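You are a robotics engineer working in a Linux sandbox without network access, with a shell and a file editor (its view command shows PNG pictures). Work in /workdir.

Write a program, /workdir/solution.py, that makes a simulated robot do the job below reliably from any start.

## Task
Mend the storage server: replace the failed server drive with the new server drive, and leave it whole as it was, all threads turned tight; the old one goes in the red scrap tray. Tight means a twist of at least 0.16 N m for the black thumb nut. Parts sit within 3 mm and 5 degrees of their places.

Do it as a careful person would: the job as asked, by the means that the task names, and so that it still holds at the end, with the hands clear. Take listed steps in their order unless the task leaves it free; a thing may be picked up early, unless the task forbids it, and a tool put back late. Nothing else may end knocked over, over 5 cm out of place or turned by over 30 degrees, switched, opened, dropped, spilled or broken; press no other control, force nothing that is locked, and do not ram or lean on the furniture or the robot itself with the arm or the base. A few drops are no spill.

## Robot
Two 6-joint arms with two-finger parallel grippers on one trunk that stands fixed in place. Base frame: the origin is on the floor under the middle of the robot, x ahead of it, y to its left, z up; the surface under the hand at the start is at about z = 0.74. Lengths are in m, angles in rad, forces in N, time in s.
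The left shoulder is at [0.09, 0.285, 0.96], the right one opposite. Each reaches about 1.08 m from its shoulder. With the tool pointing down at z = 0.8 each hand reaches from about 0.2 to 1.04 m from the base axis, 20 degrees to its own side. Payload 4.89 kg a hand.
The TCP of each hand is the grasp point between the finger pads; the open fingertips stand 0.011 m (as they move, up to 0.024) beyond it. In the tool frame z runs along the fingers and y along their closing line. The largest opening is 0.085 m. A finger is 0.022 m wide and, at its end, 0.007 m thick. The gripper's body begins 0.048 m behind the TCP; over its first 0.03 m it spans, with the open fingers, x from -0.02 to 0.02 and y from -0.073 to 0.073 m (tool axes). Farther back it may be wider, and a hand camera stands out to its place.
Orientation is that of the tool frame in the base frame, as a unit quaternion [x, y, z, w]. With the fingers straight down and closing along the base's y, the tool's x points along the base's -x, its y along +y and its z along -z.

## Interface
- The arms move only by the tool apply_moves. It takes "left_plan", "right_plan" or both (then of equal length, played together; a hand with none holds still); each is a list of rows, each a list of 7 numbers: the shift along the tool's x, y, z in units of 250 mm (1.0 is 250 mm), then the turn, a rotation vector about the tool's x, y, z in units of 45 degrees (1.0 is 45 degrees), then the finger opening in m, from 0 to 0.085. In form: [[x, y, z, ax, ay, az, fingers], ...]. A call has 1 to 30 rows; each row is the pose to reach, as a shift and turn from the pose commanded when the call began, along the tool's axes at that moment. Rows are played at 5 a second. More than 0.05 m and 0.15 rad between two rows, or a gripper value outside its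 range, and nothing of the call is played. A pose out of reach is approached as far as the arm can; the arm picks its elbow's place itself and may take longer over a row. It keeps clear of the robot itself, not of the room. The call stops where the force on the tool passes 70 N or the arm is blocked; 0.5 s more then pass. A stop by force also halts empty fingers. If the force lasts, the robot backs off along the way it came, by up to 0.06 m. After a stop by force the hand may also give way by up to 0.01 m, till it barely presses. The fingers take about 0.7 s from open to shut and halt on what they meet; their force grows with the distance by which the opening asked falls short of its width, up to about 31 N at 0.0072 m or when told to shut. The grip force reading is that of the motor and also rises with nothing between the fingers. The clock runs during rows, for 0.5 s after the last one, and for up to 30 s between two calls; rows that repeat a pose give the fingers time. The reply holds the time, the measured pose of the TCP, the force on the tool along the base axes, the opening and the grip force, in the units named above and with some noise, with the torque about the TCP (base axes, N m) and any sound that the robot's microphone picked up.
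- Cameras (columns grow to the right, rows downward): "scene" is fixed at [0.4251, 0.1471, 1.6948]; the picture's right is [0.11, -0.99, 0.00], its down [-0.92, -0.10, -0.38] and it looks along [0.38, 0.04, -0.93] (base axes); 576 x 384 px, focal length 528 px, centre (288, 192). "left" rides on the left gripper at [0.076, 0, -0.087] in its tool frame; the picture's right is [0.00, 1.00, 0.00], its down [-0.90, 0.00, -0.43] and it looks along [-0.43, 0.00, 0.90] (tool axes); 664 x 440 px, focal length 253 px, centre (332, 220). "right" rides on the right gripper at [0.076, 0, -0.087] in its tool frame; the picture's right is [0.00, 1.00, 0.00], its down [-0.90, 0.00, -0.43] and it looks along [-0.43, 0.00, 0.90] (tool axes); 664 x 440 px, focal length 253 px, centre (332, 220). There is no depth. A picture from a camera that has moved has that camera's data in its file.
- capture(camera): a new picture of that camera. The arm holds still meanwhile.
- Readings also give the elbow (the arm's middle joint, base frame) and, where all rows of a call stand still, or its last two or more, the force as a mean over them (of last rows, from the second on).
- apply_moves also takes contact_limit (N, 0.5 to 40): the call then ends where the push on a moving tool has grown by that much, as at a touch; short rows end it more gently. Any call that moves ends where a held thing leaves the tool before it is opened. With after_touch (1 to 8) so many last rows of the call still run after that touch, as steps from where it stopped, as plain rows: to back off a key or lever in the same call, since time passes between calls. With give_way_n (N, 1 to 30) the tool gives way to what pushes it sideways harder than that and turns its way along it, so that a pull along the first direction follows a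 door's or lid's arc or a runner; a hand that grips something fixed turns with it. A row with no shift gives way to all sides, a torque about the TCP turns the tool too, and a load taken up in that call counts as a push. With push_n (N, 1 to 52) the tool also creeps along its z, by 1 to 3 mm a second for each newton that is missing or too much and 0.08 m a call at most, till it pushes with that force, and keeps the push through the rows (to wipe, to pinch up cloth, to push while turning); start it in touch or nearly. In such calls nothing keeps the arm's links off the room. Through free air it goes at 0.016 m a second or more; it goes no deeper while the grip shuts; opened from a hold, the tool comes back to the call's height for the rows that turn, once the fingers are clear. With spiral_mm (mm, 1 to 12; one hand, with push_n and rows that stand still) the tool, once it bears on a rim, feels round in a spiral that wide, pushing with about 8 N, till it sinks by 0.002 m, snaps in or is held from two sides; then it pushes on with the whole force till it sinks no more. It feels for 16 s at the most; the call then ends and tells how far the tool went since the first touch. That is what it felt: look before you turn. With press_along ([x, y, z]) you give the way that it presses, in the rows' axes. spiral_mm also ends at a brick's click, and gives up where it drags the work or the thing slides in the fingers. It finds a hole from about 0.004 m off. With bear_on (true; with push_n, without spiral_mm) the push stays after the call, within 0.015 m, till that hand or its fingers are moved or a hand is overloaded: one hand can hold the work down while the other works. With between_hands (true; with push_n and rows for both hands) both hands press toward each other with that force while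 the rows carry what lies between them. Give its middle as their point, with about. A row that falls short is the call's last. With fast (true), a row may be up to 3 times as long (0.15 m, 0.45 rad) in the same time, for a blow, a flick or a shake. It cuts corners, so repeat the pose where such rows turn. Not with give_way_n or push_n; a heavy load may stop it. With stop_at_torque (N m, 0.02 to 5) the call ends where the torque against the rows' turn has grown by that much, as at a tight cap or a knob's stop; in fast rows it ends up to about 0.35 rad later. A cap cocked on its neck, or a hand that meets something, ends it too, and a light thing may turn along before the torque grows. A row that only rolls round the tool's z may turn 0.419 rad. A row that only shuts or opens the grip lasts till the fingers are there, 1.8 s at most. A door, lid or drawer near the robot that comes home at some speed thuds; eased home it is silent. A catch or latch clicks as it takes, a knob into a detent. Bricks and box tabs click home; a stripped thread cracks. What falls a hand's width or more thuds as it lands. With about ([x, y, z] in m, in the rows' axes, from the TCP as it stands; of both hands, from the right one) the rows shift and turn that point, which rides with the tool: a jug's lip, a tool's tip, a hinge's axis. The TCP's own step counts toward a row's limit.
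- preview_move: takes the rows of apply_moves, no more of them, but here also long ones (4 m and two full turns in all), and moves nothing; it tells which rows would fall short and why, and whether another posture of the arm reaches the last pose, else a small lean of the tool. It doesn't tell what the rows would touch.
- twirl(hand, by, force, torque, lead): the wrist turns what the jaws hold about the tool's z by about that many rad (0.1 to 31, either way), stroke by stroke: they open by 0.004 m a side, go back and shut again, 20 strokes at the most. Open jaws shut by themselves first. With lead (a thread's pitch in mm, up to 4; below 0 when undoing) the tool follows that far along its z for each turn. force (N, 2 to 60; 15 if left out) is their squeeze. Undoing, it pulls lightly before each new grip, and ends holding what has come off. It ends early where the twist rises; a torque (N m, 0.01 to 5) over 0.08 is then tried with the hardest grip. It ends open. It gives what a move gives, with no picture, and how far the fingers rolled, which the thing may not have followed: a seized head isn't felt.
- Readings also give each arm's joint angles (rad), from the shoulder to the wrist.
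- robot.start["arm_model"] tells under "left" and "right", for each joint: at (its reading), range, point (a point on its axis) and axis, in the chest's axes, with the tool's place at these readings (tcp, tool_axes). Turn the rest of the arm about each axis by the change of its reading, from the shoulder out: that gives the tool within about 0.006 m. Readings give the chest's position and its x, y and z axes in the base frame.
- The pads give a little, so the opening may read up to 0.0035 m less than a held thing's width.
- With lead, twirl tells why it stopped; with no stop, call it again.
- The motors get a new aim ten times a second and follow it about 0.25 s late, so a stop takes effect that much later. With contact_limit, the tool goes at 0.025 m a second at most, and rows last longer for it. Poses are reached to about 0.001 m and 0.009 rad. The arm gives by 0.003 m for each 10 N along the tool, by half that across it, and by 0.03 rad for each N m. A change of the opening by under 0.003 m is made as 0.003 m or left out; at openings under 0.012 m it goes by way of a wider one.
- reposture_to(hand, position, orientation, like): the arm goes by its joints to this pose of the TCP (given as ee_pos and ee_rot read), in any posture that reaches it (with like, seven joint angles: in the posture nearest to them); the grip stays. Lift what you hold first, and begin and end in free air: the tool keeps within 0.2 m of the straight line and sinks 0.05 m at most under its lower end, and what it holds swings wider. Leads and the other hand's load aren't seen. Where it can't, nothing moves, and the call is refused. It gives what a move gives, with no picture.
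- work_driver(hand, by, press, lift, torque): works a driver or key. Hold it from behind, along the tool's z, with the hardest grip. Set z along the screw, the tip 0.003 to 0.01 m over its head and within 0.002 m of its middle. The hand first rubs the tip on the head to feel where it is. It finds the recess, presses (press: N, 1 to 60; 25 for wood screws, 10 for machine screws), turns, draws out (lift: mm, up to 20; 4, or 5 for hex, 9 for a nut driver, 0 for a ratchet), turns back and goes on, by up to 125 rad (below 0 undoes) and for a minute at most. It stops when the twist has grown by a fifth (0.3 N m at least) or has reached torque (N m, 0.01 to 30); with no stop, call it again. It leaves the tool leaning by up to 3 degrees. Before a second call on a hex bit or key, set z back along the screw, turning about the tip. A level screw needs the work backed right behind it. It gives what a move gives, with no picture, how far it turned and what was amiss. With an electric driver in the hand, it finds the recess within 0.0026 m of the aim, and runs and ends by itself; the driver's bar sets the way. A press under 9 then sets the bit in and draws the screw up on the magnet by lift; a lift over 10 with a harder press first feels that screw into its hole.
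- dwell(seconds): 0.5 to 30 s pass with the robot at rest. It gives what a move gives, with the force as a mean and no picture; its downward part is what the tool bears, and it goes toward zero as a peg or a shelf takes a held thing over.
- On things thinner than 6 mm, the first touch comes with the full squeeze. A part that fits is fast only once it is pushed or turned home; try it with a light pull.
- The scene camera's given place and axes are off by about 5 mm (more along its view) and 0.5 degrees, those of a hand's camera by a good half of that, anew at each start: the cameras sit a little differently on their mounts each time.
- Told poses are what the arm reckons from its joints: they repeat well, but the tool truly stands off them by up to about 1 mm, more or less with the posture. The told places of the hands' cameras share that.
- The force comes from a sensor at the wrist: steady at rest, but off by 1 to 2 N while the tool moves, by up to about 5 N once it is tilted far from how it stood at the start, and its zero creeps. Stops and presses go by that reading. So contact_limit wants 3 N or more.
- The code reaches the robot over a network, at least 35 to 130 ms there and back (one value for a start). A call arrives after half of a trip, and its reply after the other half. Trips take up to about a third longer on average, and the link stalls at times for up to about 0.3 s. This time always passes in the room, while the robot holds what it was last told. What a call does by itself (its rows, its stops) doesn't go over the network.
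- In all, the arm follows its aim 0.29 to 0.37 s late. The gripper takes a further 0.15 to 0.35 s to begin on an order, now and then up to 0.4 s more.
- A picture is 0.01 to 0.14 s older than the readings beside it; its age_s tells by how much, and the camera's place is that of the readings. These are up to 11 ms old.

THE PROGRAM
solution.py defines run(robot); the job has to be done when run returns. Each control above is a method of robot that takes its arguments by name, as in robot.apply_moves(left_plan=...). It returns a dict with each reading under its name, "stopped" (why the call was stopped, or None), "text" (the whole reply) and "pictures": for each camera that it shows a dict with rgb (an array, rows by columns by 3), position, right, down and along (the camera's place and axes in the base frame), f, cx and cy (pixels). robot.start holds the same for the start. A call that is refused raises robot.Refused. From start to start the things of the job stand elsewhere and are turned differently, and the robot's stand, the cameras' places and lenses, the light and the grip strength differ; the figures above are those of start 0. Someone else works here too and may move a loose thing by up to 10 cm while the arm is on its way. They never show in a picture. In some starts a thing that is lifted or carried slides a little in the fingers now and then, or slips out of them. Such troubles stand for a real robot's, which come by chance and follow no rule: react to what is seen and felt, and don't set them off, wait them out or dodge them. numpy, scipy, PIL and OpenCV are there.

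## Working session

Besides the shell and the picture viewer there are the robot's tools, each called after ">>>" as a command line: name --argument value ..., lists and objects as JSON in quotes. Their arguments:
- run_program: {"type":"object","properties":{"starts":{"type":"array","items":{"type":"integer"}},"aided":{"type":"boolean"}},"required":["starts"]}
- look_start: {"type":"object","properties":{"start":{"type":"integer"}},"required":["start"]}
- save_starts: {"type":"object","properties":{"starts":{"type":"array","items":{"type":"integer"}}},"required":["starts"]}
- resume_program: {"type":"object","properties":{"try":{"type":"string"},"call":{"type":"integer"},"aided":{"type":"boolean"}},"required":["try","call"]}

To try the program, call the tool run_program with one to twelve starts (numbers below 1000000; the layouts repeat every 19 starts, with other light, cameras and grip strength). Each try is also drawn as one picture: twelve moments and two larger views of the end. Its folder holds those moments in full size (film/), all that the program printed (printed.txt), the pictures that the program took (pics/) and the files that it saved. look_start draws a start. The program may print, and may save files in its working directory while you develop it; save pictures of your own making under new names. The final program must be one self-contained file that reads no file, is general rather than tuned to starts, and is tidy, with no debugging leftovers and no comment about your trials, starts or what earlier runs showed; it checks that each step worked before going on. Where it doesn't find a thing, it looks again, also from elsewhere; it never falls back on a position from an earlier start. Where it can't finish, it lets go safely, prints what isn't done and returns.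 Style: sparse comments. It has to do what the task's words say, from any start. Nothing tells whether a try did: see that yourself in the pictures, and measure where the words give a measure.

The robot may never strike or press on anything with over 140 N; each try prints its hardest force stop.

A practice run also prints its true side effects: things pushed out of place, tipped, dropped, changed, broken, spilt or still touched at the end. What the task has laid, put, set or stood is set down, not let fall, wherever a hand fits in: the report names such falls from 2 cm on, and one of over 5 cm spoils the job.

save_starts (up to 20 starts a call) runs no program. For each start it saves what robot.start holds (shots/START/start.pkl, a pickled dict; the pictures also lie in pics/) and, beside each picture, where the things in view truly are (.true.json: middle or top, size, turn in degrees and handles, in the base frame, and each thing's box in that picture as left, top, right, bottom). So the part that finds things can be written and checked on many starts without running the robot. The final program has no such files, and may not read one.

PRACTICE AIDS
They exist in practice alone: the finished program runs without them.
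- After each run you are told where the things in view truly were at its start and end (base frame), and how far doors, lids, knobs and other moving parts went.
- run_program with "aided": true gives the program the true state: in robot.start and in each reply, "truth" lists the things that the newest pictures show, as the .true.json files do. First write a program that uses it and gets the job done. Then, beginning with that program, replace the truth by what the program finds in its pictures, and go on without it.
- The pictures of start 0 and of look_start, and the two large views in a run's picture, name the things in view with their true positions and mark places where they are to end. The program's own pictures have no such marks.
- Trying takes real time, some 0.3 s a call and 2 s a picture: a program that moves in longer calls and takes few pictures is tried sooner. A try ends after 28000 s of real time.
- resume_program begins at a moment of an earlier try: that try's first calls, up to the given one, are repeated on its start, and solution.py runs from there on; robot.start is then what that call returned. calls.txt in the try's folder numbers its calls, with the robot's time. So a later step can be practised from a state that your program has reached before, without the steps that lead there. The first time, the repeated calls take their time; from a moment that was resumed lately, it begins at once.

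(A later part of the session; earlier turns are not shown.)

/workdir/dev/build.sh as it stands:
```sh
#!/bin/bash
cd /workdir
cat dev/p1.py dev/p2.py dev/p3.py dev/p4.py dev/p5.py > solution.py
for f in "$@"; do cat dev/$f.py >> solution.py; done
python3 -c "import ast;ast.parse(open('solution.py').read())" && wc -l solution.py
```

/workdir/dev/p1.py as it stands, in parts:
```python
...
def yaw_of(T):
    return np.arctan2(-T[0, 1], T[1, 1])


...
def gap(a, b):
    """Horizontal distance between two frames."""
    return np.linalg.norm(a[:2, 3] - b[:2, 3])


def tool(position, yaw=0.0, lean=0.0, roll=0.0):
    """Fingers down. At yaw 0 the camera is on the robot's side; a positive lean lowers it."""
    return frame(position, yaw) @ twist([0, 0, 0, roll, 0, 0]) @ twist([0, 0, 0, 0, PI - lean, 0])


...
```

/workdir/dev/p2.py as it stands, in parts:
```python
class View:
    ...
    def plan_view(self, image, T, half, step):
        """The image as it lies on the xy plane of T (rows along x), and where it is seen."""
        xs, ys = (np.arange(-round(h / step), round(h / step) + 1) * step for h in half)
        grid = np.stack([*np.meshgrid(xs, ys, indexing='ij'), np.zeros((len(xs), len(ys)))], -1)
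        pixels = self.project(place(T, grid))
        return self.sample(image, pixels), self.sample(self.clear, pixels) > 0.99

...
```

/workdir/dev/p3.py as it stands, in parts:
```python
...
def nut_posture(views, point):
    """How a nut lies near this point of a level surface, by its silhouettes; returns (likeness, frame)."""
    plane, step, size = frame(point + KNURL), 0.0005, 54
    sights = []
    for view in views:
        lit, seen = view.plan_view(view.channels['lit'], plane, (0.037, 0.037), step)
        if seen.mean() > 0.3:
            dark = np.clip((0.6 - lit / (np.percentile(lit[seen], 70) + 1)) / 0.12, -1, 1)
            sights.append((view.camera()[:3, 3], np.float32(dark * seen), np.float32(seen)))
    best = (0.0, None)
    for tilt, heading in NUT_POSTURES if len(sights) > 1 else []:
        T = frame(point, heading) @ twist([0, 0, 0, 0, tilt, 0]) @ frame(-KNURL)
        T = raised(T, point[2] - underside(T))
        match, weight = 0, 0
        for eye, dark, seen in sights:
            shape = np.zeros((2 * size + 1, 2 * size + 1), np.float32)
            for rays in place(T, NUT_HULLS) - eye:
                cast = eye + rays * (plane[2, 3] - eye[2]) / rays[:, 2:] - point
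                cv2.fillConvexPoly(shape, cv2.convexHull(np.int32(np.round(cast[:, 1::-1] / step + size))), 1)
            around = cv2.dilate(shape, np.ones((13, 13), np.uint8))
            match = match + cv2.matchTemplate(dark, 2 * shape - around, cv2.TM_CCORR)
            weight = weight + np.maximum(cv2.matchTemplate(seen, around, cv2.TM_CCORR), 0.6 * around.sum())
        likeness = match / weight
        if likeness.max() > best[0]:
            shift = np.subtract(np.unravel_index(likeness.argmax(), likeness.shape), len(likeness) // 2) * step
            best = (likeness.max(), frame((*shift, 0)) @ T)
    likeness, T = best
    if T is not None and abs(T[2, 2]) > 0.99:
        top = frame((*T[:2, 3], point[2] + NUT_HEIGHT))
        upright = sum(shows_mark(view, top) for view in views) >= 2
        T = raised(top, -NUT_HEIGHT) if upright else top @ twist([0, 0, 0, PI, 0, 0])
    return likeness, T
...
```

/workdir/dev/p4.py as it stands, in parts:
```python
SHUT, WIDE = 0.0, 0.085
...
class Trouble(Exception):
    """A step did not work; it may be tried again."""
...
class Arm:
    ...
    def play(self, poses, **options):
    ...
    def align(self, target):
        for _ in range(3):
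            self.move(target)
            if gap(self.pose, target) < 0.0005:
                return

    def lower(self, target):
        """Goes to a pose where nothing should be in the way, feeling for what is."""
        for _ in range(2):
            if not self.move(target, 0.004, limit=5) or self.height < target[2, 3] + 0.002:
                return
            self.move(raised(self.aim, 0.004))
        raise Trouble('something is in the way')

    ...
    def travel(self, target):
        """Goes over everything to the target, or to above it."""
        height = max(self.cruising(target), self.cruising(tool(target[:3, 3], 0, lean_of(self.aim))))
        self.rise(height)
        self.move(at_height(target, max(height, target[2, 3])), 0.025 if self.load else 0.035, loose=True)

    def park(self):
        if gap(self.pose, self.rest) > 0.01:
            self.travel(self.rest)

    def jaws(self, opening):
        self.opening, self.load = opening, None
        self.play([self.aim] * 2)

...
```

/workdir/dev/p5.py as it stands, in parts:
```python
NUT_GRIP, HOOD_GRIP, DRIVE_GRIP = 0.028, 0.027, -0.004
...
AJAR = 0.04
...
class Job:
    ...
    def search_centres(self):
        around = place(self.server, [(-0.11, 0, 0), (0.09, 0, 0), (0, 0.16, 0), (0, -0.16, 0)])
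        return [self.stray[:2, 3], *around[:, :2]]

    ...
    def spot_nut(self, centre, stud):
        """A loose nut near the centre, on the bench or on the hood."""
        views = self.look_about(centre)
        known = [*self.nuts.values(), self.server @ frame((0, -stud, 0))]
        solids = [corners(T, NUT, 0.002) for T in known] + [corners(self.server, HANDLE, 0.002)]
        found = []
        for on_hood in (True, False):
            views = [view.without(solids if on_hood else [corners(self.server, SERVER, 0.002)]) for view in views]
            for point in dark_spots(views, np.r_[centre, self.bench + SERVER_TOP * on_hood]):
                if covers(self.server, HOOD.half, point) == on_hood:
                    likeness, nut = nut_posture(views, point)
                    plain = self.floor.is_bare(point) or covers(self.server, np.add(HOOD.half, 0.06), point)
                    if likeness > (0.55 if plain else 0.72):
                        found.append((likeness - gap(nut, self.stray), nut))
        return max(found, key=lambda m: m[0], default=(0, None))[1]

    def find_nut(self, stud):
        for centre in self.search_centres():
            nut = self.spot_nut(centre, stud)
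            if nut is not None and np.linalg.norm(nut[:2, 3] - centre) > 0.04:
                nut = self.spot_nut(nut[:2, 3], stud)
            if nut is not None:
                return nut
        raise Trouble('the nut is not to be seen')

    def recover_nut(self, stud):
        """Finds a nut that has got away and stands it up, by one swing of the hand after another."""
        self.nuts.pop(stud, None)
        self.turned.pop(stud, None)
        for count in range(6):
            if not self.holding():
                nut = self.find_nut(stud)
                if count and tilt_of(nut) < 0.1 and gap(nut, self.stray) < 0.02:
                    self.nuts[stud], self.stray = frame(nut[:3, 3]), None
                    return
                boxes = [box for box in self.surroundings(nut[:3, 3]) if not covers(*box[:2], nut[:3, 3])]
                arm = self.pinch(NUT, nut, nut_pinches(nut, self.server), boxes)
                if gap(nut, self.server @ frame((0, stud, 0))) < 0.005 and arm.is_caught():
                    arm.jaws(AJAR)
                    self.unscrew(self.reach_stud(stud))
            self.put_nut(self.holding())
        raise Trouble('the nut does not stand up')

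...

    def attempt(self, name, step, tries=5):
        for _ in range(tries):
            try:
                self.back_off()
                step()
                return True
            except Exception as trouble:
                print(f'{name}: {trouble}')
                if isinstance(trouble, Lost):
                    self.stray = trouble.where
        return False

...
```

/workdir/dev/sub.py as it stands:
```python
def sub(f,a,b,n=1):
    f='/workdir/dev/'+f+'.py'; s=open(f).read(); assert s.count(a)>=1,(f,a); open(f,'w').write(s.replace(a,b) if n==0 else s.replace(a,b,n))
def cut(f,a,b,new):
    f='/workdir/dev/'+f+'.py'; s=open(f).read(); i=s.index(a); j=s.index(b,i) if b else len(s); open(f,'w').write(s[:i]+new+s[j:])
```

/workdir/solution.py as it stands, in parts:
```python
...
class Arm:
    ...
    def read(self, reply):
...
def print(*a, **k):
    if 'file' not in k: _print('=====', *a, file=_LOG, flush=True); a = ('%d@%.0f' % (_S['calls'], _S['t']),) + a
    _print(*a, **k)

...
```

```bash
cd /workdir/dev; cat > /tmp/e.py <<'EOF'
from sub import *
sub('p3', """            dark = np.clip((0.6 - lit / (np.percentile(lit[seen], 70) + 1)) / 0.12, -1, 1)
""", """            shade = lit / (np.percentile(lit[seen], 70) + 1)
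            hue = view.plan_view(np.maximum(view.channels['blue'], 0.3 * view.channels['vivid']), *patch)[0]
            # The nut's top may shine as brightly as the bench, but it has no colour.
            if np.percentile(hue[seen], 35) > 10:
                shade = 0.1 + 0.3 * shade + 0.7 * hue / np.percentile(hue[seen], 70)
            dark = np.clip((0.6 - shade) / 0.12, -1, 1)
""")
sub('p3', """    sights = []
    for view in views:
        lit, seen = view.plan_view(view.channels['lit'], plane, (0.037, 0.037), step)
""", """    patch, sights = (plane, (0.037, 0.037), step), []
    for view in views:
        lit, seen = view.plan_view(view.channels['lit'], *patch)
""")
sub('p3', "        likeness = match / weight\n", "        likeness = match / weight + 0.015 * (tilt == 0)\n")
sub('p5', '''        """A loose nut near the centre, on the bench or on the hood."""''', '''        """A loose nut near the centre, on the bench or on the hood, as (score, frame)."""''')
sub('p5', """                    if likeness > (0.55 if plain else 0.72):
                        found.append((likeness - gap(nut, self.stray), nut))
        return max(found, key=lambda m: m[0], default=(0, None))[1]
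""", """                    found.append((likeness - 0.25 * (not plain), nut))
        return max((m for m in found if m[0] > 0.46), key=lambda m: m[0] - gap(m[1], self.stray), default=(0, None))
""")
cut('p5', "    def find_nut(self, stud):", "    def recover_nut", """    def find_nut(self, stud):
        best, most = None, 0
        for centre in self.search_centres():
            score, nut = self.spot_nut(centre, stud)
            if nut is not None and np.linalg.norm(nut[:2, 3] - centre) > 0.04:
                score, nut = self.spot_nut(nut[:2, 3], stud)
            if score > most:
                best, most = nut, score
            if most > 0.56:
                break
        if best is None:
            raise Trouble('the nut is not to be seen')
        return best

""")
sub('p5', "def attempt(self, name, step, tries=5):", "def attempt(self, name, step, tries=6):")
EOF
cat sub.py; PYTHONPATH=. python3 /tmp/e.py; cd ..; grep -n -A18 "def find_nut" dev/p5.py; sed -i 's/^a=src.index.*$/a=b=0/; s/^src=src\[:a\].*$//' dev/t27.py; OMP_NUM_THREADS=1 python3 dev/t27.py cur; python3 dev/t28.py cur
```

```text
def sub(f,a,b,n=1):
    f='/workdir/dev/'+f+'.py'; s=open(f).read(); assert s.count(a)>=1,(f,a); open(f,'w').write(s.replace(a,b) if n==0 else s.replace(a,b,n))
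def cut(f,a,b,new):
    f='/workdir/dev/'+f+'.py'; s=open(f).read(); i=s.index(a); j=s.index(b,i) if b else len(s); open(f,'w').write(s[:i]+new+s[j:])
311:    def find_nut(self, stud):
312-        best, most = None, 0
313-        for centre in self.search_centres():
314-            score, nut = self.spot_nut(centre, stud)
315-            if nut is not None and np.linalg.norm(nut[:2, 3] - centre) > 0.04:
316-                score, nut = self.spot_nut(nut[:2, 3], stud)
317-            if score > most:
318-                best, most = nut, score
319-            if most > 0.56:
320-                break
321-        if best is None:
322-            raise Trouble('the nut is not to be seen')
323-        return best
324-
325-    def recover_nut(self, stud):
326-        """Finds a nut that has got away and stands it up, by one swing of the hand after another."""
327-        self.nuts.pop(stud, None)
328-        self.turned.pop(stud, None)
329-        for count in range(6):
cur 298
cur bench 119 likeness pct [0.51 0.6  0.78 0.84 0.88] <.55: 1 bad pose among >.55: 11 err med 1.0
cur hood 8 likeness pct [0.58 0.6  0.61 0.65 0.66] <.55: 0 bad pose among >.55: 3 err med 1.3
   neg plain 1 [0.52 0.49 0.45 0.44 0.43 0.43 0.32 0.3  0.28 0.27] [('037_start65', 18, [0.6, -0.11, 0.74]), ('037_start58', 33, [0.8, -0.05, 0.74])]
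   neg plain 0 [0.66 0.65 0.65 0.65 0.64 0.64 0.64 0.64 0.64 0.64] [('036_start77', 38, [0.79, 0.41, 0.74]), ('025_start15', 30, [0.75, 0.32, 0.74])]
   worst [('02037', 53, 0.51, 2, 42, 41), ('03760', 20, 0.57, 5, 38, 41), ('03760', 16, 0.58, 6, 38, 41), ('03758', 25, 0.58, 1, 180, 180), ('03381', 30, 0.58, 6, 90, 41), ('03760', 85, 0.58, 3, 0, 41), ('03760', 29, 0.59, 3, 0, 41), ('03760', 45, 0.6, 3, 0, 41), ('03758', 29, 0.63, 1, 180, 180), ('03481', 1, 0.64, 3, 90, 180), ('03763', 33, 0.65, 5, 0, 0), ('03758', 16, 0.66, 5, 0, 0), ('03764', 33, 0.67, 6, 0, 0), ('03757', 16, 0.68, 3, 90, 90)]
   bad [('02035', 27, 0.79, 5, 150, 180), ('02035', 31, 0.79, 4, 150, 41), ('02515', 18, 0.84, 4, 64, 180), ('02515', 22, 0.8, 4, 64, 180), ('03381', 30, 0.58, 6, 90, 41), ('03481', 1, 0.64, 3, 90, 180), ('03758', 16, 0.66, 5, 0, 0), ('03760', 16, 0.58, 6, 38, 41), ('03760', 20, 0.57, 5, 38, 41), ('03760', 29, 0.59, 3, 0, 41), ('03760', 45, 0.6, 3, 0, 41), ('03760', 85, 0.58, 3, 0, 41), ('03763', 33, 0.65, 5, 0, 0), ('03764', 33, 0.67, 6, 0, 0)]
```

```bash
cd /workdir; dev/build.sh; awk 'length>120{print FILENAME": "FNR": "length}' solution.py; python3 - <<'EOF'
import ast,re,collections,builtins
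src=open('solution.py').read(); t=ast.parse(src)
names=collections.Counter(re.findall(r'[A-Za-z_]\w*',src))
defs=[]
for n in ast.walk(t):
    if isinstance(n,(ast.FunctionDef,ast.ClassDef)): defs.append(n.name)
for n in t.body:
    if isinstance(n,ast.Assign):
        for x in ast.walk(n.targets[0]):
            if isinstance(x,ast.Name): defs.append(x.id)
    if isinstance(n,(ast.Import,ast.ImportFrom)): defs+=[a.asname or a.name for a in n.names]
print('unused',[d for d in defs if names[d]<2])
# undefined names
known=set(defs)|set(dir(builtins))
for f in ast.walk(t):
    if isinstance(f,ast.FunctionDef):
        pass
stores={x.id for x in ast.walk(t) if isinstance(x,ast.Name) and isinstance(x.ctx,ast.Store)}|{a.arg for x in ast.walk(t) if isinstance(x,ast.arguments) for a in x.args+x.kwonlyargs+[y for y in (x.vararg,x.kwarg) if y]}|{x.name for x in ast.walk(t) if isinstance(x,ast.ExceptHandler)}
print('undefined',{x.id for x in ast.walk(t) if isinstance(x,ast.Name)}-known-stores)
# unused locals/args
for f in ast.walk(t):
    if isinstance(f,ast.FunctionDef):
        loads={x.id for x in ast.walk(f) if isinstance(x,ast.Name) and isinstance(x.ctx,ast.Load)}
        st={x.id for x in ast.walk(f) if isinstance(x,ast.Name) and isinstance(x.ctx,ast.Store)}|{a.arg for a in f.args.args}
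        u=st-loads-{'_','self'}
        if u: print(f.name,u)
attrs=collections.Counter(x.attr for x in ast.walk(t) if isinstance(x,ast.Attribute) and isinstance(x.value,ast.Name) and x.value.id in('self','arm','view','job'))
st={x.attr for x in ast.walk(t) if isinstance(x,ast.Attribute) and isinstance(x.ctx,ast.Store)}
print('attrs undefined',set(attrs)-st-set(defs))
EOF
grep -n "#" solution.py; grep -n "print\|open(" solution.py; cat dev/p1.py
```

```text
1815 solution.py
unused []
undefined set()
attrs undefined {'HALF', 'STEP'}
363:# Heights over the bench, and sizes. The server's frame lies in the middle of its hood's top, y along it.
398:# A nut comes to rest upright, upside down, on collar and knurl, or on its side: (tilt, heading).
429:        # The vents repeat, so the fit may have caught the wrong ones.
541:            # The nut's top may shine as brightly as the bench, but it has no colour.
845:                # The tray may be too far off for an upright hand.
945:        # Rows count from the commanded pose, of which the reading is only a rough measure.
1138:    # Finding things
1215:    # Places for what is taken off
1261:    # Parts that have got away
1299:    # The nuts
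1427:        # A touch on the plain sheet beside the stud tells how deep the nut sits in the fingers.
1481:    # The hood
1539:    # The drives
1757:    # The job
738:        """Frames on the bench for a footprint, the roomiest (up to the margin) and nearest first."""
745:            footprint = np.all(np.abs(cells @ frame(yaw=yaw)[:2, :2]) <= half, -1)
746:            left = cv2.erode(room, footprint.astype(np.uint8))
1785:                print(f'{name}: {trouble}')
1815:    print('Not done: ' + ', '.join(name for name, _ in steps) if steps else 'The server is mended.')
"""Swaps the failed drive of the storage server and closes the server again."""
import copy
from collections import namedtuple
from functools import partial
from itertools import compress, product

import cv2
import numpy as np
from scipy.optimize import least_squares
from scipy.spatial.transform import Rotation

PI = np.pi
UP = np.array([0.0, 0.0, 1.0])
CAMERA = (0.076, 0.0, -0.087)


def wrap(angle, period=2 * PI):
    return (angle + period / 2) % period - period / 2


def frame(position=(0, 0, 0), yaw=0.0):
    T = np.eye(4)
    T[:3, :3] = Rotation.from_euler('z', yaw).as_matrix()
    T[:3, 3] = position
    return T


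def twist(values):
    T = frame(values[:3])
    T[:3, :3] = Rotation.from_rotvec(values[3:]).as_matrix()
    return T


def untwist(T):
    return np.r_[T[:3, 3], Rotation.from_matrix(T[:3, :3]).as_rotvec()]


def place(T, points):
    return np.asarray(points, float) @ T[:3, :3].T + T[:3, 3]


def yaw_of(T):
    return np.arctan2(-T[0, 1], T[1, 1])


def lean_of(T):
    return np.arctan2(-T[2, 0], -T[2, 2])


def roll_of(T):
    """The slope of the tool's closing line; a slight one is taken as none."""
    return np.arcsin(np.clip(T[2, 1], -1, 1)) if abs(T[2, 1]) > 0.03 else 0.0


def gap(a, b):
    """Horizontal distance between two frames."""
    return np.linalg.norm(a[:2, 3] - b[:2, 3])


def tool(position, yaw=0.0, lean=0.0, roll=0.0):
    """Fingers down. At yaw 0 the camera is on the robot's side; a positive lean lowers it."""
    return frame(position, yaw) @ twist([0, 0, 0, roll, 0, 0]) @ twist([0, 0, 0, 0, PI - lean, 0])


def raised(T, height):
    return frame(UP * height) @ T


def at_height(T, z):
    return raised(T, z - T[2, 3])


def tilt_of(T):
    return np.arccos(np.clip(T[2, 2], -1, 1))


def slant_of(pose):
    """How far the tool is from pointing straight down."""
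    return PI - tilt_of(pose)


def covers(T, half, point):
    return np.all(np.abs((point[:2] - T[:2, 3]) @ frame(yaw=yaw_of(T))[:2, :2]) < half)


def corners(T, part, margin=0.0):
    x, y = np.add(part.half, margin)
    return place(T, [(a, b, c) for a in (-x, x) for b in (-y, y) for c in (part.bottom - margin, part.top + margin)])
```

```bash
cd /workdir; mkdir -p dev/old/c9; cp dev/p?.py dev/old/c9/; cp solution.py dev/old/solution_038.py
```

```text
(no output)
```

>>> run_program --starts '[93,94,95,96,97,98,99,100,101,102]' --aided false

```text
start 93: the program ran to its end; ended at 1179 s after 260 calls; force stops 0; side effects: none; picture: runs/038_start93/film.png
truly, at the start (base frame, m): storage server middle [0.745, 0.012, 0.804], turned -105.0 degrees; server hood middle [0.745, 0.012, 0.844], turned -105.0 degrees; server drive middle [0.58, 0.161, 0.794], turned -63.0 degrees; black thumb nut middle [0.763, 0.079, 0.867], turned -105.0 degrees; black thumb nut middle [0.727, -0.056, 0.867], turned -105.0 degrees; red scrap tray top [0.74, -0.173, 0.744], turned -90.0 degrees; tall thumb nut middle [0.658, 0.283, 0.763], turned 90.0 degrees; tall thumb nut middle [0.703, 0.283, 0.763], turned 90.0 degrees; tall thumb nut middle [0.748, 0.283, 0.763], turned 90.0 degrees; blue heat sink middle [0.612, 0.313, 0.752], turned -82.0 degrees; socket frame middle [0.544, 0.307, 0.751], turned -90.0 degrees; cooler tray middle [0.66, 0.343, 0.748], turned -90.0 degrees; drive holder middle [0.58, 0.161, 0.757], turned -63.0 degrees; tall thumb nut middle [0.793, 0.283, 0.763], turned 90.0 degrees; gold heat sink middle [0.604, 0.387, 0.756], turned -94.0 degrees; cooler fan middle [0.67, 0.379, 0.751], turned -95.0 degrees
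truly, at the end (base frame, m): storage server middle [0.745, 0.012, 0.804], turned -105.0 degrees; server hood middle [0.744, 0.012, 0.844], turned -105.0 degrees; black thumb nut middle [0.763, 0.079, 0.867], turned -155.0 degrees; black thumb nut middle [0.727, -0.056, 0.867], turned 169.0 degrees; failed server drive middle [0.735, -0.174, 0.749], turned 4.0 degrees; red scrap tray top [0.743, -0.173, 0.744], turned -90.0 degrees; charger box middle [0.558, -0.464, 0.757], turned -2.0 degrees; processor middle [0.542, 0.389, 0.755], turned 0.0 degrees; mouse box middle [0.558, -0.559, 0.758], turned 3.0 degrees; gold heat sink middle [0.604, 0.387, 0.756], turned -94.0 degrees; socket frame middle [0.544, 0.307, 0.751], turned -90.0 degrees; memory box middle [0.668, -0.479, 0.75], turned -87.0 degrees; blue heat sink middle [0.612, 0.313, 0.752], turned -82.0 degrees; cooler fan middle [0.67, 0.379, 0.751], turned -95.0 degrees; fan box middle [0.673, -0.584, 0.753], turned -95.0 degrees; cooler tray middle [0.66, 0.343, 0.748], turned -90.0 degrees
The server is mended.

start 94: the program ran to its end; ended at 1152 s after 248 calls; force stops 0; side effects: none; picture: runs/038_start94/film.png
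truly, at the start (base frame, m): storage server middle [0.69, 0.053, 0.804], turned -32.0 degrees; server hood middle [0.69, 0.053, 0.844], turned -32.0 degrees; server drive middle [0.613, 0.225, 0.794], turned -92.0 degrees; black thumb nut middle [0.631, 0.09, 0.867], turned -32.0 degrees; black thumb nut middle [0.749, 0.016, 0.867], turned -32.0 degrees; red scrap tray top [0.74, -0.123, 0.744], turned -90.0 degrees; red scrap tray middle [0.74, -0.123, 0.754], turned -90.0 degrees; drive holder middle [0.613, 0.225, 0.757], turned -92.0 degrees; socket frame middle [0.544, 0.357, 0.751], turned -90.0 degrees; tall thumb nut middle [0.658, 0.333, 0.763], turned 90.0 degrees; charger box middle [0.558, -0.414, 0.757], turned -2.0 degrees; blue heat sink middle [0.612, 0.363, 0.752], turned -82.0 degrees; tall thumb nut middle [0.703, 0.333, 0.763], turned 90.0 degrees; memory box middle [0.668, -0.429, 0.75], turned -87.0 degrees; processor middle [0.542, 0.439, 0.755], turned 0.0 degrees; return label middle [0.793, -0.454, 0.815], turned -90.0 degrees
truly, at the end (base frame, m): storage server middle [0.69, 0.053, 0.804], turned -32.0 degrees; server hood middle [0.69, 0.053, 0.844], turned -32.0 degrees; black thumb nut middle [0.631, 0.09, 0.867], turned -62.0 degrees; black thumb nut middle [0.749, 0.016, 0.867], turned -63.0 degrees; failed server drive middle [0.733, -0.123, 0.749], turned 6.0 degrees; red scrap tray top [0.742, -0.123, 0.744], turned -90.0 degrees; processor middle [0.542, 0.439, 0.755], turned 0.0 degrees; mouse box middle [0.558, -0.509, 0.758], turned 3.0 degrees; charger box middle [0.558, -0.414, 0.757], turned -2.0 degrees; socket frame middle [0.544, 0.357, 0.751], turned -90.0 degrees; gold heat sink middle [0.604, 0.437, 0.756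], turned -94.0 degrees; blue heat sink middle [0.612, 0.363, 0.752], turned -82.0 degrees; tall thumb nut middle [0.658, 0.333, 0.763], turned 90.0 degrees; memory box middle [0.668, -0.429, 0.75], turned -87.0 degrees; cooler fan middle [0.67, 0.429, 0.751], turned -95.0 degrees; fan box middle [0.673, -0.534, 0.753], turned -95.0 degrees
truly, parts that move: brown carton left bottom flap turns from 90 (shut) to 0 (open) degrees: 0 at the start, 0 to 0 on the way, 0 at the end; brown carton front bottom flap turns from 90 (shut) to 0 (open) degrees: 0 at the start, 0 to 0 on the way, 0 at the end; brown carton left wall turns from 90 (shut) to 0 (open) degrees: 2 at the start, 2 to 2 on the way, 2 at the end
The server is mended.

start 95: the program ran to its end; ended at 1160 s after 247 calls; force stops 0; side effects: none; picture: runs/038_start95/film.png
truly, at the start (base frame, m): storage server middle [0.828, 0.116, 0.804], turned -95.0 degrees; server hood middle [0.828, 0.116, 0.844], turned -95.0 degrees; server drive middle [0.632, 0.178, 0.794], turned -101.0 degrees; black thumb nut middle [0.834, 0.186, 0.867], turned -95.0 degrees; black thumb nut middle [0.822, 0.047, 0.867], turned -95.0 degrees; red scrap tray top [0.79, -0.073, 0.744], turned -90.0 degrees; tall thumb nut middle [0.708, 0.383, 0.763], turned 90.0 degrees; tall thumb nut middle [0.753, 0.383, 0.763], turned 90.0 degrees; blue heat sink middle [0.662, 0.413, 0.752], turned -82.0 degrees; gold heat sink middle [0.654, 0.487, 0.756], turned -94.0 degrees; tall thumb nut middle [0.798, 0.383, 0.763], turned 90.0 degrees; cooler fan middle [0.72, 0.479, 0.751], turned -95.0 degrees; cooler tray middle [0.71, 0.443, 0.748], turned -90.0 degrees; socket frame middle [0.594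, 0.407, 0.751], turned -90.0 degrees; processor middle [0.592, 0.489, 0.755], turned 0.0 degrees; tall thumb nut middle [0.843, 0.383, 0.763], turned 90.0 degrees
truly, at the end (base frame, m): storage server middle [0.827, 0.116, 0.804], turned -95.0 degrees; server hood middle [0.827, 0.117, 0.844], turned -95.0 degrees; black thumb nut middle [0.833, 0.186, 0.867], turned -151.0 degrees; black thumb nut middle [0.822, 0.047, 0.867], turned -124.0 degrees; failed server drive middle [0.787, -0.073, 0.749], turned 174.0 degrees; red scrap tray top [0.792, -0.073, 0.744], turned -90.0 degrees; processor middle [0.592, 0.489, 0.755], turned 0.0 degrees; mouse box middle [0.608, -0.459, 0.758], turned 3.0 degrees; socket frame middle [0.594, 0.407, 0.751], turned -90.0 degrees; charger box middle [0.608, -0.364, 0.757], turned -2.0 degrees; gold heat sink middle [0.654, 0.487, 0.756], turned -94.0 degrees; blue heat sink middle [0.662, 0.413, 0.752], turned -82.0 degrees; brown carton left bottom flap middle [0.591, -0.639, 0.748], turned to 0.0 degrees (shut 90.0, open 0.0); tall thumb nut middle [0.708, 0.383, 0.763], turned 90.0 degrees; brown carton front bottom flap middle [0.587, -0.674, 0.742], turned to 0.0 degrees (shut 90.0, open 0.0); cooler tray middle [0.71, 0.443, 0.748], turned -90.0 degrees
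truly, parts that move: brown carton left bottom flap turns from 90 (shut) to 0 (open) degrees: 0 at the start, 0 to 0 on the way, 0 at the end; brown carton front bottom flap turns from 90 (shut) to 0 (open) degrees: 0 at the start, 0 to 0 on the way, 0 at the end; brown carton left wall turns from 90 (shut) to 0 (open) degrees: 2 at the start, 2 to 2 on the way, 2 at the end
The server is mended.

start 96: the program ran to its end; ended at 1174 s after 241 calls; force stops 0; side effects: none; picture: runs/038_start96/film.png
truly, at the start (base frame, m): storage server middle [0.816, 0.063, 0.804], turned -70.0 degrees; server hood middle [0.816, 0.063, 0.844], turned -70.0 degrees; server drive middle [0.829, 0.221, 0.794], turned -87.0 degrees; black thumb nut middle [0.791, 0.128, 0.867], turned -70.0 degrees; black thumb nut middle [0.84, -0.003, 0.867], turned -70.0 degrees; red scrap tray top [0.84, -0.123, 0.744], turned -90.0 degrees; tall thumb nut middle [0.758, 0.333, 0.763], turned 90.0 degrees; gold heat sink middle [0.704, 0.437, 0.756], turned -94.0 degrees; blue heat sink middle [0.712, 0.363, 0.752], turned -82.0 degrees; socket frame middle [0.644, 0.357, 0.751], turned -90.0 degrees; processor middle [0.642, 0.439, 0.755], turned 0.0 degrees; tall thumb nut middle [0.803, 0.333, 0.763], turned 90.0 degrees; cooler fan middle [0.77, 0.429, 0.751], turned -95.0 degrees; cooler tray middle [0.76, 0.393, 0.748], turned -90.0 degrees; tall thumb nut middle [0.848, 0.333, 0.763], turned 90.0 degrees; copper heat sink middle [0.866, 0.425, 0.76], turned -87.0 degrees
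truly, at the end (base frame, m): storage server middle [0.815, 0.063, 0.804], turned -70.0 degrees; server hood middle [0.815, 0.063, 0.844], turned -70.0 degrees; black thumb nut middle [0.791, 0.128, 0.867], turned -123.0 degrees; black thumb nut middle [0.84, -0.003, 0.867], turned -157.0 degrees; failed server drive middle [0.836, -0.123, 0.749], turned 173.0 degrees; red scrap tray top [0.842, -0.123, 0.744], turned -90.0 degrees; processor middle [0.642, 0.439, 0.755], turned 0.0 degrees; mouse box middle [0.658, -0.509, 0.758], turned 3.0 degrees; charger box middle [0.658, -0.414, 0.757], turned -2.0 degrees; socket frame middle [0.644, 0.357, 0.751], turned -90.0 degrees; gold heat sink middle [0.704, 0.437, 0.756], turned -94.0 degrees; blue heat sink middle [0.712, 0.363, 0.752], turned -82.0 degrees
The server is mended.

start 97: the program ran to its end; ended at 1121 s after 239 calls; force stops 0; side effects: none; picture: runs/038_start97/film.png
truly, at the start (base frame, m): storage server middle [0.678, 0.11, 0.804], turned -113.0 degrees; server hood middle [0.678, 0.11, 0.844], turned -113.0 degrees; server drive middle [0.718, 0.297, 0.794], turned -90.0 degrees; black thumb nut middle [0.705, 0.175, 0.867], turned -113.0 degrees; black thumb nut middle [0.65, 0.046, 0.867], turned -113.0 degrees; red scrap tray top [0.79, -0.073, 0.744], turned -90.0 degrees; socket frame middle [0.594, 0.407, 0.751], turned -90.0 degrees; tall thumb nut middle [0.708, 0.383, 0.763], turned 90.0 degrees; blue heat sink middle [0.662, 0.413, 0.752], turned -82.0 degrees; processor middle [0.592, 0.489, 0.755], turned 0.0 degrees; gold heat sink middle [0.654, 0.487, 0.756], turned -94.0 degrees; tall thumb nut middle [0.753, 0.383, 0.763], turned 90.0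 degrees; cooler tray middle [0.71, 0.443, 0.748], turned -90.0 degrees; cooler fan middle [0.72, 0.479, 0.751], turned -95.0 degrees; tall thumb nut middle [0.798, 0.383, 0.763], turned 90.0 degrees; drive holder middle [0.718, 0.297, 0.757], turned -90.0 degrees
truly, at the end (base frame, m): storage server middle [0.677, 0.111, 0.804], turned -113.0 degrees; server hood middle [0.677, 0.11, 0.844], turned -114.0 degrees; black thumb nut middle [0.705, 0.175, 0.867], turned -155.0 degrees; black thumb nut middle [0.649, 0.046, 0.867], turned -158.0 degrees; failed server drive middle [0.785, -0.073, 0.749], turned 8.0 degrees; red scrap tray top [0.793, -0.073, 0.744], turned -90.0 degrees; mouse box middle [0.608, -0.459, 0.758], turned 3.0 degrees; socket frame middle [0.594, 0.407, 0.751], turned -90.0 degrees; charger box middle [0.608, -0.364, 0.757], turned -2.0 degrees; gold heat sink middle [0.654, 0.487, 0.756], turned -94.0 degrees; blue heat sink middle [0.662, 0.413, 0.752], turned -82.0 degrees; brown carton left bottom flap middle [0.591, -0.639, 0.748], turned to 0.0 degrees (shut 90.0, open 0.0); tall thumb nut middle [0.708, 0.383, 0.763], turned 90.0 degrees; brown carton front bottom flap middle [0.587, -0.674, 0.742], turned to 0.0 degrees (shut 90.0, open 0.0); cooler tray middle [0.71, 0.443, 0.748], turned -90.0 degrees; cooler fan middle [0.72, 0.479, 0.751], turned -95.0 degrees
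truly, parts that move: brown carton left bottom flap turns from 90 (shut) to 0 (open) degrees: 0 at the start, 0 to 0 on the way, 0 at the end; brown carton front bottom flap turns from 90 (shut) to 0 (open) degrees: 0 at the start, 0 to 0 on the way, 0 at the end; brown carton left wall turns from 90 (shut) to 0 (open) degrees: 2 at the start, 2 to 2 on the way, 2 at the end
The server is mended.

start 98: the program ran to its end; ended at 1533 s after 390 calls; force stops 0; side effects: none; picture: runs/038_start98/film.png
truly, at the start (base frame, m): storage server middle [0.662, 0.008, 0.804], turned -82.0 degrees; server hood middle [0.662, 0.008, 0.844], turned -82.0 degrees; server drive middle [0.655, 0.161, 0.794], turned -93.0 degrees; black thumb nut middle [0.652, 0.077, 0.867], turned -82.0 degrees; black thumb nut middle [0.672, -0.061, 0.867], turned -82.0 degrees; red scrap tray top [0.69, -0.173, 0.744], turned -90.0 degrees; tall thumb nut middle [0.653, 0.283, 0.763], turned 90.0 degrees; tall thumb nut middle [0.608, 0.283, 0.763], turned 90.0 degrees; tall thumb nut middle [0.698, 0.283, 0.763], turned 90.0 degrees; tall thumb nut middle [0.743, 0.283, 0.763], turned 90.0 degrees; copper heat sink middle [0.716, 0.375, 0.76], turned -87.0 degrees; cooler fan middle [0.62, 0.379, 0.751], turned -95.0 degrees; blue heat sink middle [0.562, 0.313, 0.752], turned -82.0 degrees; cooler tray middle [0.61, 0.343, 0.748], turned -90.0 degrees; gold heat sink middle [0.554, 0.387, 0.756], turned -94.0 degrees; socket frame middle [0.494, 0.307, 0.751], turned -90.0 degrees
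truly, at the end (base frame, m): storage server middle [0.664, 0.009, 0.804], turned -83.0 degrees; server hood middle [0.664, 0.01, 0.844], turned -84.0 degrees; black thumb nut middle [0.656, 0.079, 0.867], turned -44.0 degrees; black thumb nut middle [0.672, -0.06, 0.867], turned -157.0 degrees; failed server drive middle [0.685, -0.174, 0.749], turned 174.0 degrees; red scrap tray top [0.692, -0.173, 0.744], turned -90.0 degrees; charger box middle [0.508, -0.464, 0.757], turned -2.0 degrees; processor middle [0.492, 0.389, 0.755], turned 0.0 degrees; mouse box middle [0.508, -0.559, 0.758], turned 3.0 degrees; gold heat sink middle [0.554, 0.387, 0.756], turned -94.0 degrees; socket frame middle [0.494, 0.307, 0.751], turned -90.0 degrees; memory box middle [0.618, -0.479, 0.75], turned -87.0 degrees; blue heat sink middle [0.562, 0.313, 0.752], turned -82.0 degrees; cooler fan middle [0.62, 0.379, 0.751], turned -95.0 degrees; fan box middle [0.623, -0.584, 0.753], turned -95.0 degrees; cooler tray middle [0.61, 0.343, 0.748], turned -90.0 degrees
tightening nut 1: the nut slipped out of the fingers
tightening nut 1: the nut slipped out of the fingers
The server is mended.

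start 99: the program ran to its end; ended at 1165 s after 240 calls; force stops 0; side effects: none; picture: runs/038_start99/film.png
truly, at the start (base frame, m): storage server middle [0.569, 0.062, 0.804], turned -123.0 degrees; server hood middle [0.569, 0.062, 0.844], turned -123.0 degrees; server drive middle [0.548, 0.225, 0.794], turned -93.0 degrees; black thumb nut middle [0.606, 0.121, 0.867], turned -123.0 degrees; black thumb nut middle [0.531, 0.003, 0.867], turned -123.0 degrees; red scrap tray top [0.69, -0.123, 0.744], turned -90.0 degrees; socket frame middle [0.494, 0.357, 0.751], turned -90.0 degrees; tall thumb nut middle [0.608, 0.333, 0.763], turned 90.0 degrees; blue heat sink middle [0.562, 0.363, 0.752], turned -82.0 degrees; processor middle [0.492, 0.439, 0.755], turned 0.0 degrees; gold heat sink middle [0.554, 0.437, 0.756], turned -94.0 degrees; tall thumb nut middle [0.653, 0.333, 0.763], turned 90.0 degrees; drive holder middle [0.548, 0.225, 0.757], turned -93.0 degrees; cooler tray middle [0.61, 0.393, 0.748], turned -90.0 degrees; cooler fan middle [0.62, 0.429, 0.751], turned -95.0 degrees; tall thumb nut middle [0.698, 0.333, 0.763], turned 90.0 degrees
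truly, at the end (base frame, m): storage server middle [0.568, 0.062, 0.804], turned -123.0 degrees; server hood middle [0.568, 0.062, 0.844], turned -123.0 degrees; black thumb nut middle [0.606, 0.121, 0.867], turned -154.0 degrees; black thumb nut middle [0.53, 0.003, 0.867], turned 173.0 degrees; failed server drive middle [0.686, -0.123, 0.749], turned 7.0 degrees; red scrap tray top [0.692, -0.123, 0.744], turned -90.0 degrees; mouse box middle [0.508, -0.509, 0.758], turned 3.0 degrees; processor middle [0.492, 0.439, 0.755], turned 0.0 degrees; charger box middle [0.508, -0.414, 0.757], turned -2.0 degrees; gold heat sink middle [0.554, 0.437, 0.756], turned -94.0 degrees; socket frame middle [0.494, 0.357, 0.751], turned -90.0 degrees; blue heat sink middle [0.562, 0.363, 0.752], turned -82.0 degrees; memory box middle [0.618, -0.429, 0.75], turned -87.0 degrees; cooler fan middle [0.62, 0.429, 0.751], turned -95.0 degrees; tall thumb nut middle [0.608, 0.333, 0.763], turned 90.0 degrees; fan box middle [0.623, -0.534, 0.753], turned -95.0 degrees
truly, parts that move: brown carton left bottom flap turns from 90 (shut) to 0 (open) degrees: 0 at the start, 0 to 0 on the way, 0 at the end; brown carton left wall turns from 90 (shut) to 0 (open) degrees: 2 at the start, 2 to 2 on the way, 2 at the end; brown carton front bottom flap turns from 90 (shut) to 0 (open) degrees: 0 at the start, 0 to 0 on the way, 0 at the end
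The server is mended.

start 100: the program ran to its end; ended at 1234 s after 257 calls; force stops 0; side effects: none; picture: runs/038_start100/film.png
truly, at the start (base frame, m): storage server middle [0.789, 0.004, 0.804], turned -73.0 degrees; server hood middle [0.789, 0.004, 0.844], turned -73.0 degrees; server drive middle [0.813, 0.17, 0.794], turned -92.0 degrees; black thumb nut middle [0.768, 0.071, 0.867], turned -73.0 degrees; black thumb nut middle [0.81, -0.063, 0.867], turned -73.0 degrees; red scrap tray top [0.84, -0.173, 0.744], turned -90.0 degrees; socket frame middle [0.644, 0.307, 0.751], turned -90.0 degrees; tall thumb nut middle [0.758, 0.283, 0.763], turned 90.0 degrees; processor middle [0.642, 0.389, 0.755], turned 0.0 degrees; blue heat sink middle [0.712, 0.313, 0.752], turned -82.0 degrees; gold heat sink middle [0.704, 0.387, 0.756], turned -94.0 degrees; tall thumb nut middle [0.803, 0.283, 0.763], turned 90.0 degrees; cooler tray middle [0.76, 0.343, 0.748], turned -90.0 degrees; cooler fan middle [0.77, 0.379, 0.751], turned -95.0 degrees; tall thumb nut middle [0.848, 0.283, 0.763], turned 90.0 degrees; copper heat sink middle [0.866, 0.375, 0.76], turned -87.0 degrees
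truly, at the end (base frame, m): storage server middle [0.789, 0.004, 0.804], turned -73.0 degrees; server hood middle [0.789, 0.004, 0.844], turned -73.0 degrees; black thumb nut middle [0.768, 0.071, 0.867], turned -124.0 degrees; black thumb nut middle [0.81, -0.063, 0.867], turned -156.0 degrees; failed server drive middle [0.835, -0.169, 0.749], turned 176.0 degrees; red scrap tray top [0.842, -0.173, 0.744], turned -90.0 degrees; charger box middle [0.658, -0.464, 0.757], turned -2.0 degrees; processor middle [0.642, 0.389, 0.755], turned 0.0 degrees; mouse box middle [0.658, -0.559, 0.758], turned 3.0 degrees; socket frame middle [0.644, 0.307, 0.751], turned -90.0 degrees; gold heat sink middle [0.704, 0.387, 0.756], turned -94.0 degrees
The server is mended.

start 101: the program ran to its end; ended at 1183 s after 260 calls; force stops 0; side effects: none; picture: runs/038_start101/film.png
truly, at the start (base frame, m): storage server middle [0.846, 0.117, 0.804], turned -91.0 degrees; server hood middle [0.846, 0.117, 0.844], turned -91.0 degrees; server drive middle [0.674, 0.191, 0.794], turned -68.0 degrees; black thumb nut middle [0.847, 0.187, 0.867], turned -91.0 degrees; black thumb nut middle [0.844, 0.047, 0.867], turned -91.0 degrees; red scrap tray top [0.79, -0.073, 0.744], turned -90.0 degrees; tall thumb nut middle [0.708, 0.383, 0.763], turned 90.0 degrees; tall thumb nut middle [0.753, 0.383, 0.763], turned 90.0 degrees; blue heat sink middle [0.662, 0.413, 0.752], turned -82.0 degrees; socket frame middle [0.594, 0.407, 0.751], turned -90.0 degrees; tall thumb nut middle [0.798, 0.383, 0.763], turned 90.0 degrees; cooler tray middle [0.71, 0.443, 0.748], turned -90.0 degrees; gold heat sink middle [0.654, 0.487, 0.756], turned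 -94.0 degrees; processor middle [0.592, 0.489, 0.755], turned 0.0 degrees; drive holder middle [0.674, 0.191, 0.757], turned -68.0 degrees; cooler fan middle [0.72, 0.479, 0.751], turned -95.0 degrees
truly, at the end (base frame, m): storage server middle [0.845, 0.117, 0.804], turned -91.0 degrees; server hood middle [0.844, 0.116, 0.844], turned -91.0 degrees; black thumb nut middle [0.847, 0.187, 0.867], turned -149.0 degrees; black thumb nut middle [0.844, 0.047, 0.867], turned -127.0 degrees; failed server drive middle [0.785, -0.073, 0.749], turned 173.0 degrees; red scrap tray top [0.792, -0.073, 0.744], turned -90.0 degrees; mouse box middle [0.608, -0.459, 0.758], turned 3.0 degrees; charger box middle [0.608, -0.364, 0.757], turned -2.0 degrees; brown carton left bottom flap middle [0.591, -0.639, 0.748], turned to 0.0 degrees (shut 90.0, open 0.0); brown carton front bottom flap middle [0.587, -0.674, 0.742], turned to 0.0 degrees (shut 90.0, open 0.0); cooler tray middle [0.71, 0.443, 0.748], turned -90.0 degrees; fan box middle [0.723, -0.484, 0.753], turned -95.0 degrees; brown carton left wall middle [0.673, -0.639, 0.748], turned to 2.0 degrees (shut 90.0, open 0.0)
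truly, parts that move: brown carton left bottom flap turns from 90 (shut) to 0 (open) degrees: 0 at the start, 0 to 0 on the way, 0 at the end; brown carton front bottom flap turns from 90 (shut) to 0 (open) degrees: 0 at the start, 0 to 0 on the way, 0 at the end; brown carton left wall turns from 90 (shut) to 0 (open) degrees: 2 at the start, 2 to 2 on the way, 2 at the end
The server is mended.

start 102: the program ran to its end; ended at 1164 s after 250 calls; force stops 0; side effects: none; picture: runs/038_start102/film.png
truly, at the start (base frame, m): storage server middle [0.83, 0.108, 0.804], turned -100.0 degrees; server hood middle [0.83, 0.108, 0.844], turned -100.0 degrees; server drive middle [0.882, 0.276, 0.794], turned -70.0 degrees; black thumb nut middle [0.842, 0.177, 0.867], turned -100.0 degrees; black thumb nut middle [0.818, 0.04, 0.867], turned -100.0 degrees; red scrap tray top [0.84, -0.073, 0.744], turned -90.0 degrees; charger box middle [0.658, -0.364, 0.757], turned -2.0 degrees; socket frame middle [0.644, 0.407, 0.751], turned -90.0 degrees
truly, at the end (base frame, m): storage server middle [0.83, 0.109, 0.804], turned -100.0 degrees; server hood middle [0.83, 0.109, 0.844], turned -100.0 degrees; black thumb nut middle [0.842, 0.178, 0.867], turned -153.0 degrees; black thumb nut middle [0.818, 0.04, 0.867], turned -145.0 degrees; failed server drive middle [0.837, -0.073, 0.749], turned 6.0 degrees; red scrap tray top [0.844, -0.074, 0.744], turned -90.0 degrees; processor middle [0.642, 0.489, 0.755], turned 0.0 degrees; mouse box middle [0.658, -0.459, 0.758], turned 3.0 degrees; socket frame middle [0.644, 0.407, 0.751], turned -90.0 degrees; charger box middle [0.658, -0.364, 0.757], turned -2.0 degrees; gold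 heat sink middle [0.704, 0.487, 0.756], turned -94.0 degrees; brown carton left bottom flap middle [0.641, -0.639, 0.748], turned to 0.0 degrees (shut 90.0, open 0.0); blue heat sink middle [0.712, 0.413, 0.752], turned -82.0 degrees
truly, parts that move: brown carton left bottom flap turns from 90 (shut) to 0 (open) degrees: 0 at the start, 0 to 0 on the way, 0 at the end
The server is mended.
```

```bash
cd /workdir; cmp solution.py dev/old/solution_038.py && echo "solution.py is the build that ran"; ls runs/038_start98 runs/038_start98/film; ls runs/038_start98/pics | wc -l; tail -12 runs/038_start98/calls.txt | cut -c1-260; for s in 93 94 95 96 97 98 99 100 101 102; do echo "== $s: $(cat runs/038_start$s/printed.txt | tr '\n' '|')"; grep -i twirl runs/038_start$s/calls.txt | grep -i "torque" | cut -c1-200 | tail -9; done
```

```text
solution.py is the build that ran
runs/038_start98:
calls.txt
film
film.png
pics
printed.txt
solution.py

runs/038_start98/film:
00_0s.png
01_29s.png
02_57s.png
03_77s.png
04_235s.png
05_301s.png
06_513s.png
07_635s.png
08_785s.png
09_920s.png
10_1196s.png
11_1533s.png
178
379 1344.0 s capture
380 1345.3 s apply_moves
381 1347.7 s apply_moves
382 1349.2 s apply_moves
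383 1350.5 s apply_moves
384 1415.9 s twirl
385 1479.0 s twirl
386 1513.6 s twirl
387 1526.2 s twirl
388 1527.5 s apply_moves
389 1529.2 s apply_moves
390 1533.2 s apply_moves
== 93: The server is mended.|
== 94: The server is mended.|
== 95: The server is mended.|
== 96: The server is mended.|
== 97: The server is mended.|
== 98: tightening nut 1: the nut slipped out of the fingers|tightening nut 1: the nut slipped out of the fingers|The server is mended.|
== 99: The server is mended.|
== 100: The server is mended.|
== 101: The server is mended.|
== 102: The server is mended.|
```

View /workdir/runs/038_start98/film.png

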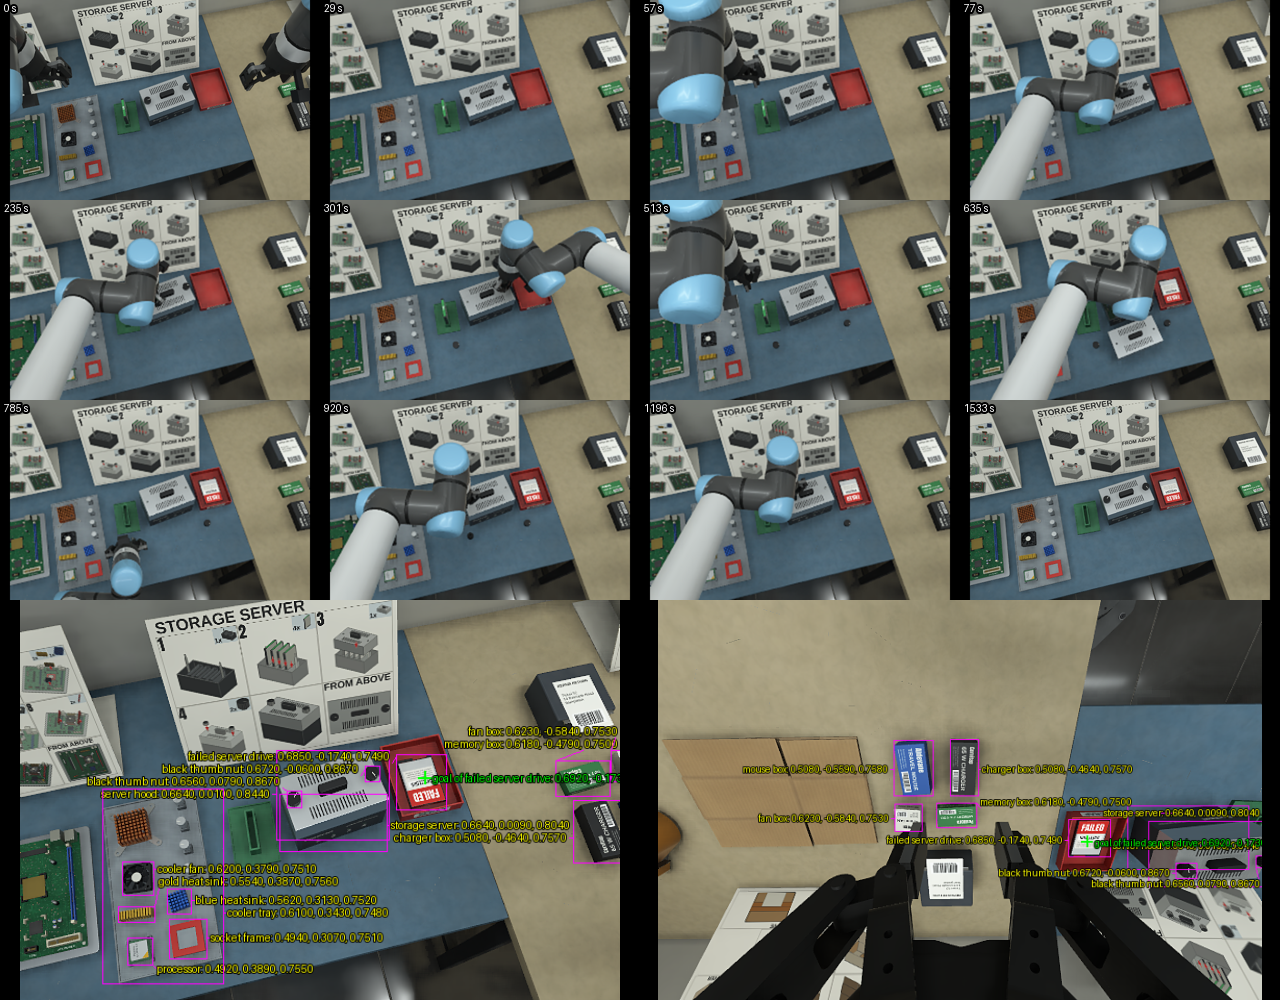

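```bash
cd /workdir; python3 - <<'EOF'
import glob,cv2,numpy as np
ims=[]
for s in range(93,103):
    p=sorted(glob.glob(f'runs/038_start{s}/film/*.png'))[-1]
    im=cv2.resize(cv2.imread(p),(480,320),interpolation=cv2.INTER_AREA)
    cv2.putText(im,str(s),(6,24),0,0.8,(0,255,255),2); ims.append(im)
ims+= [np.zeros_like(ims[0])]*2
cv2.imwrite('tmp/ends.png',np.vstack([np.hstack(ims[i:i+3]) for i in range(0,12,3)]))
EOF
cat > dev/probe.py <<'EOF'


def run(robot):
    for hand, (x, y) in (('left', (0.656, 0.079)), ('right', (0.672, -0.060))):
        arm = Arm(robot, hand)
        arm.opening = AJAR
        pose = tool((x, y, 0.858 + NUT_GRIP))
        arm.travel(pose)
        arm.lower(pose)
        arm.align(pose)
        zero = robot.dwell(seconds=0.5)[hand + '_wrist_torque'][2]
        arm.jaws(SHUT)
        start, log = arm.aim, []
        for k in range(1, 17):
            arm.play([tool(start[:3, 3], yaw_of(start) + 0.025 * k)] * 2)
            log.append((round(float(np.degrees(yaw_of(arm.pose) - yaw_of(start))), 1),
                        round(float(robot.dwell(seconds=0.5)[hand + '_wrist_torque'][2] - zero), 3)))
        print(hand, 'width %.4f' % arm.width, 'undoing (degrees, N m):', log)
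        arm.jaws(AJAR)
        arm.park()
EOF
dev/build.sh probe
```

```text
1835 solution.py
```

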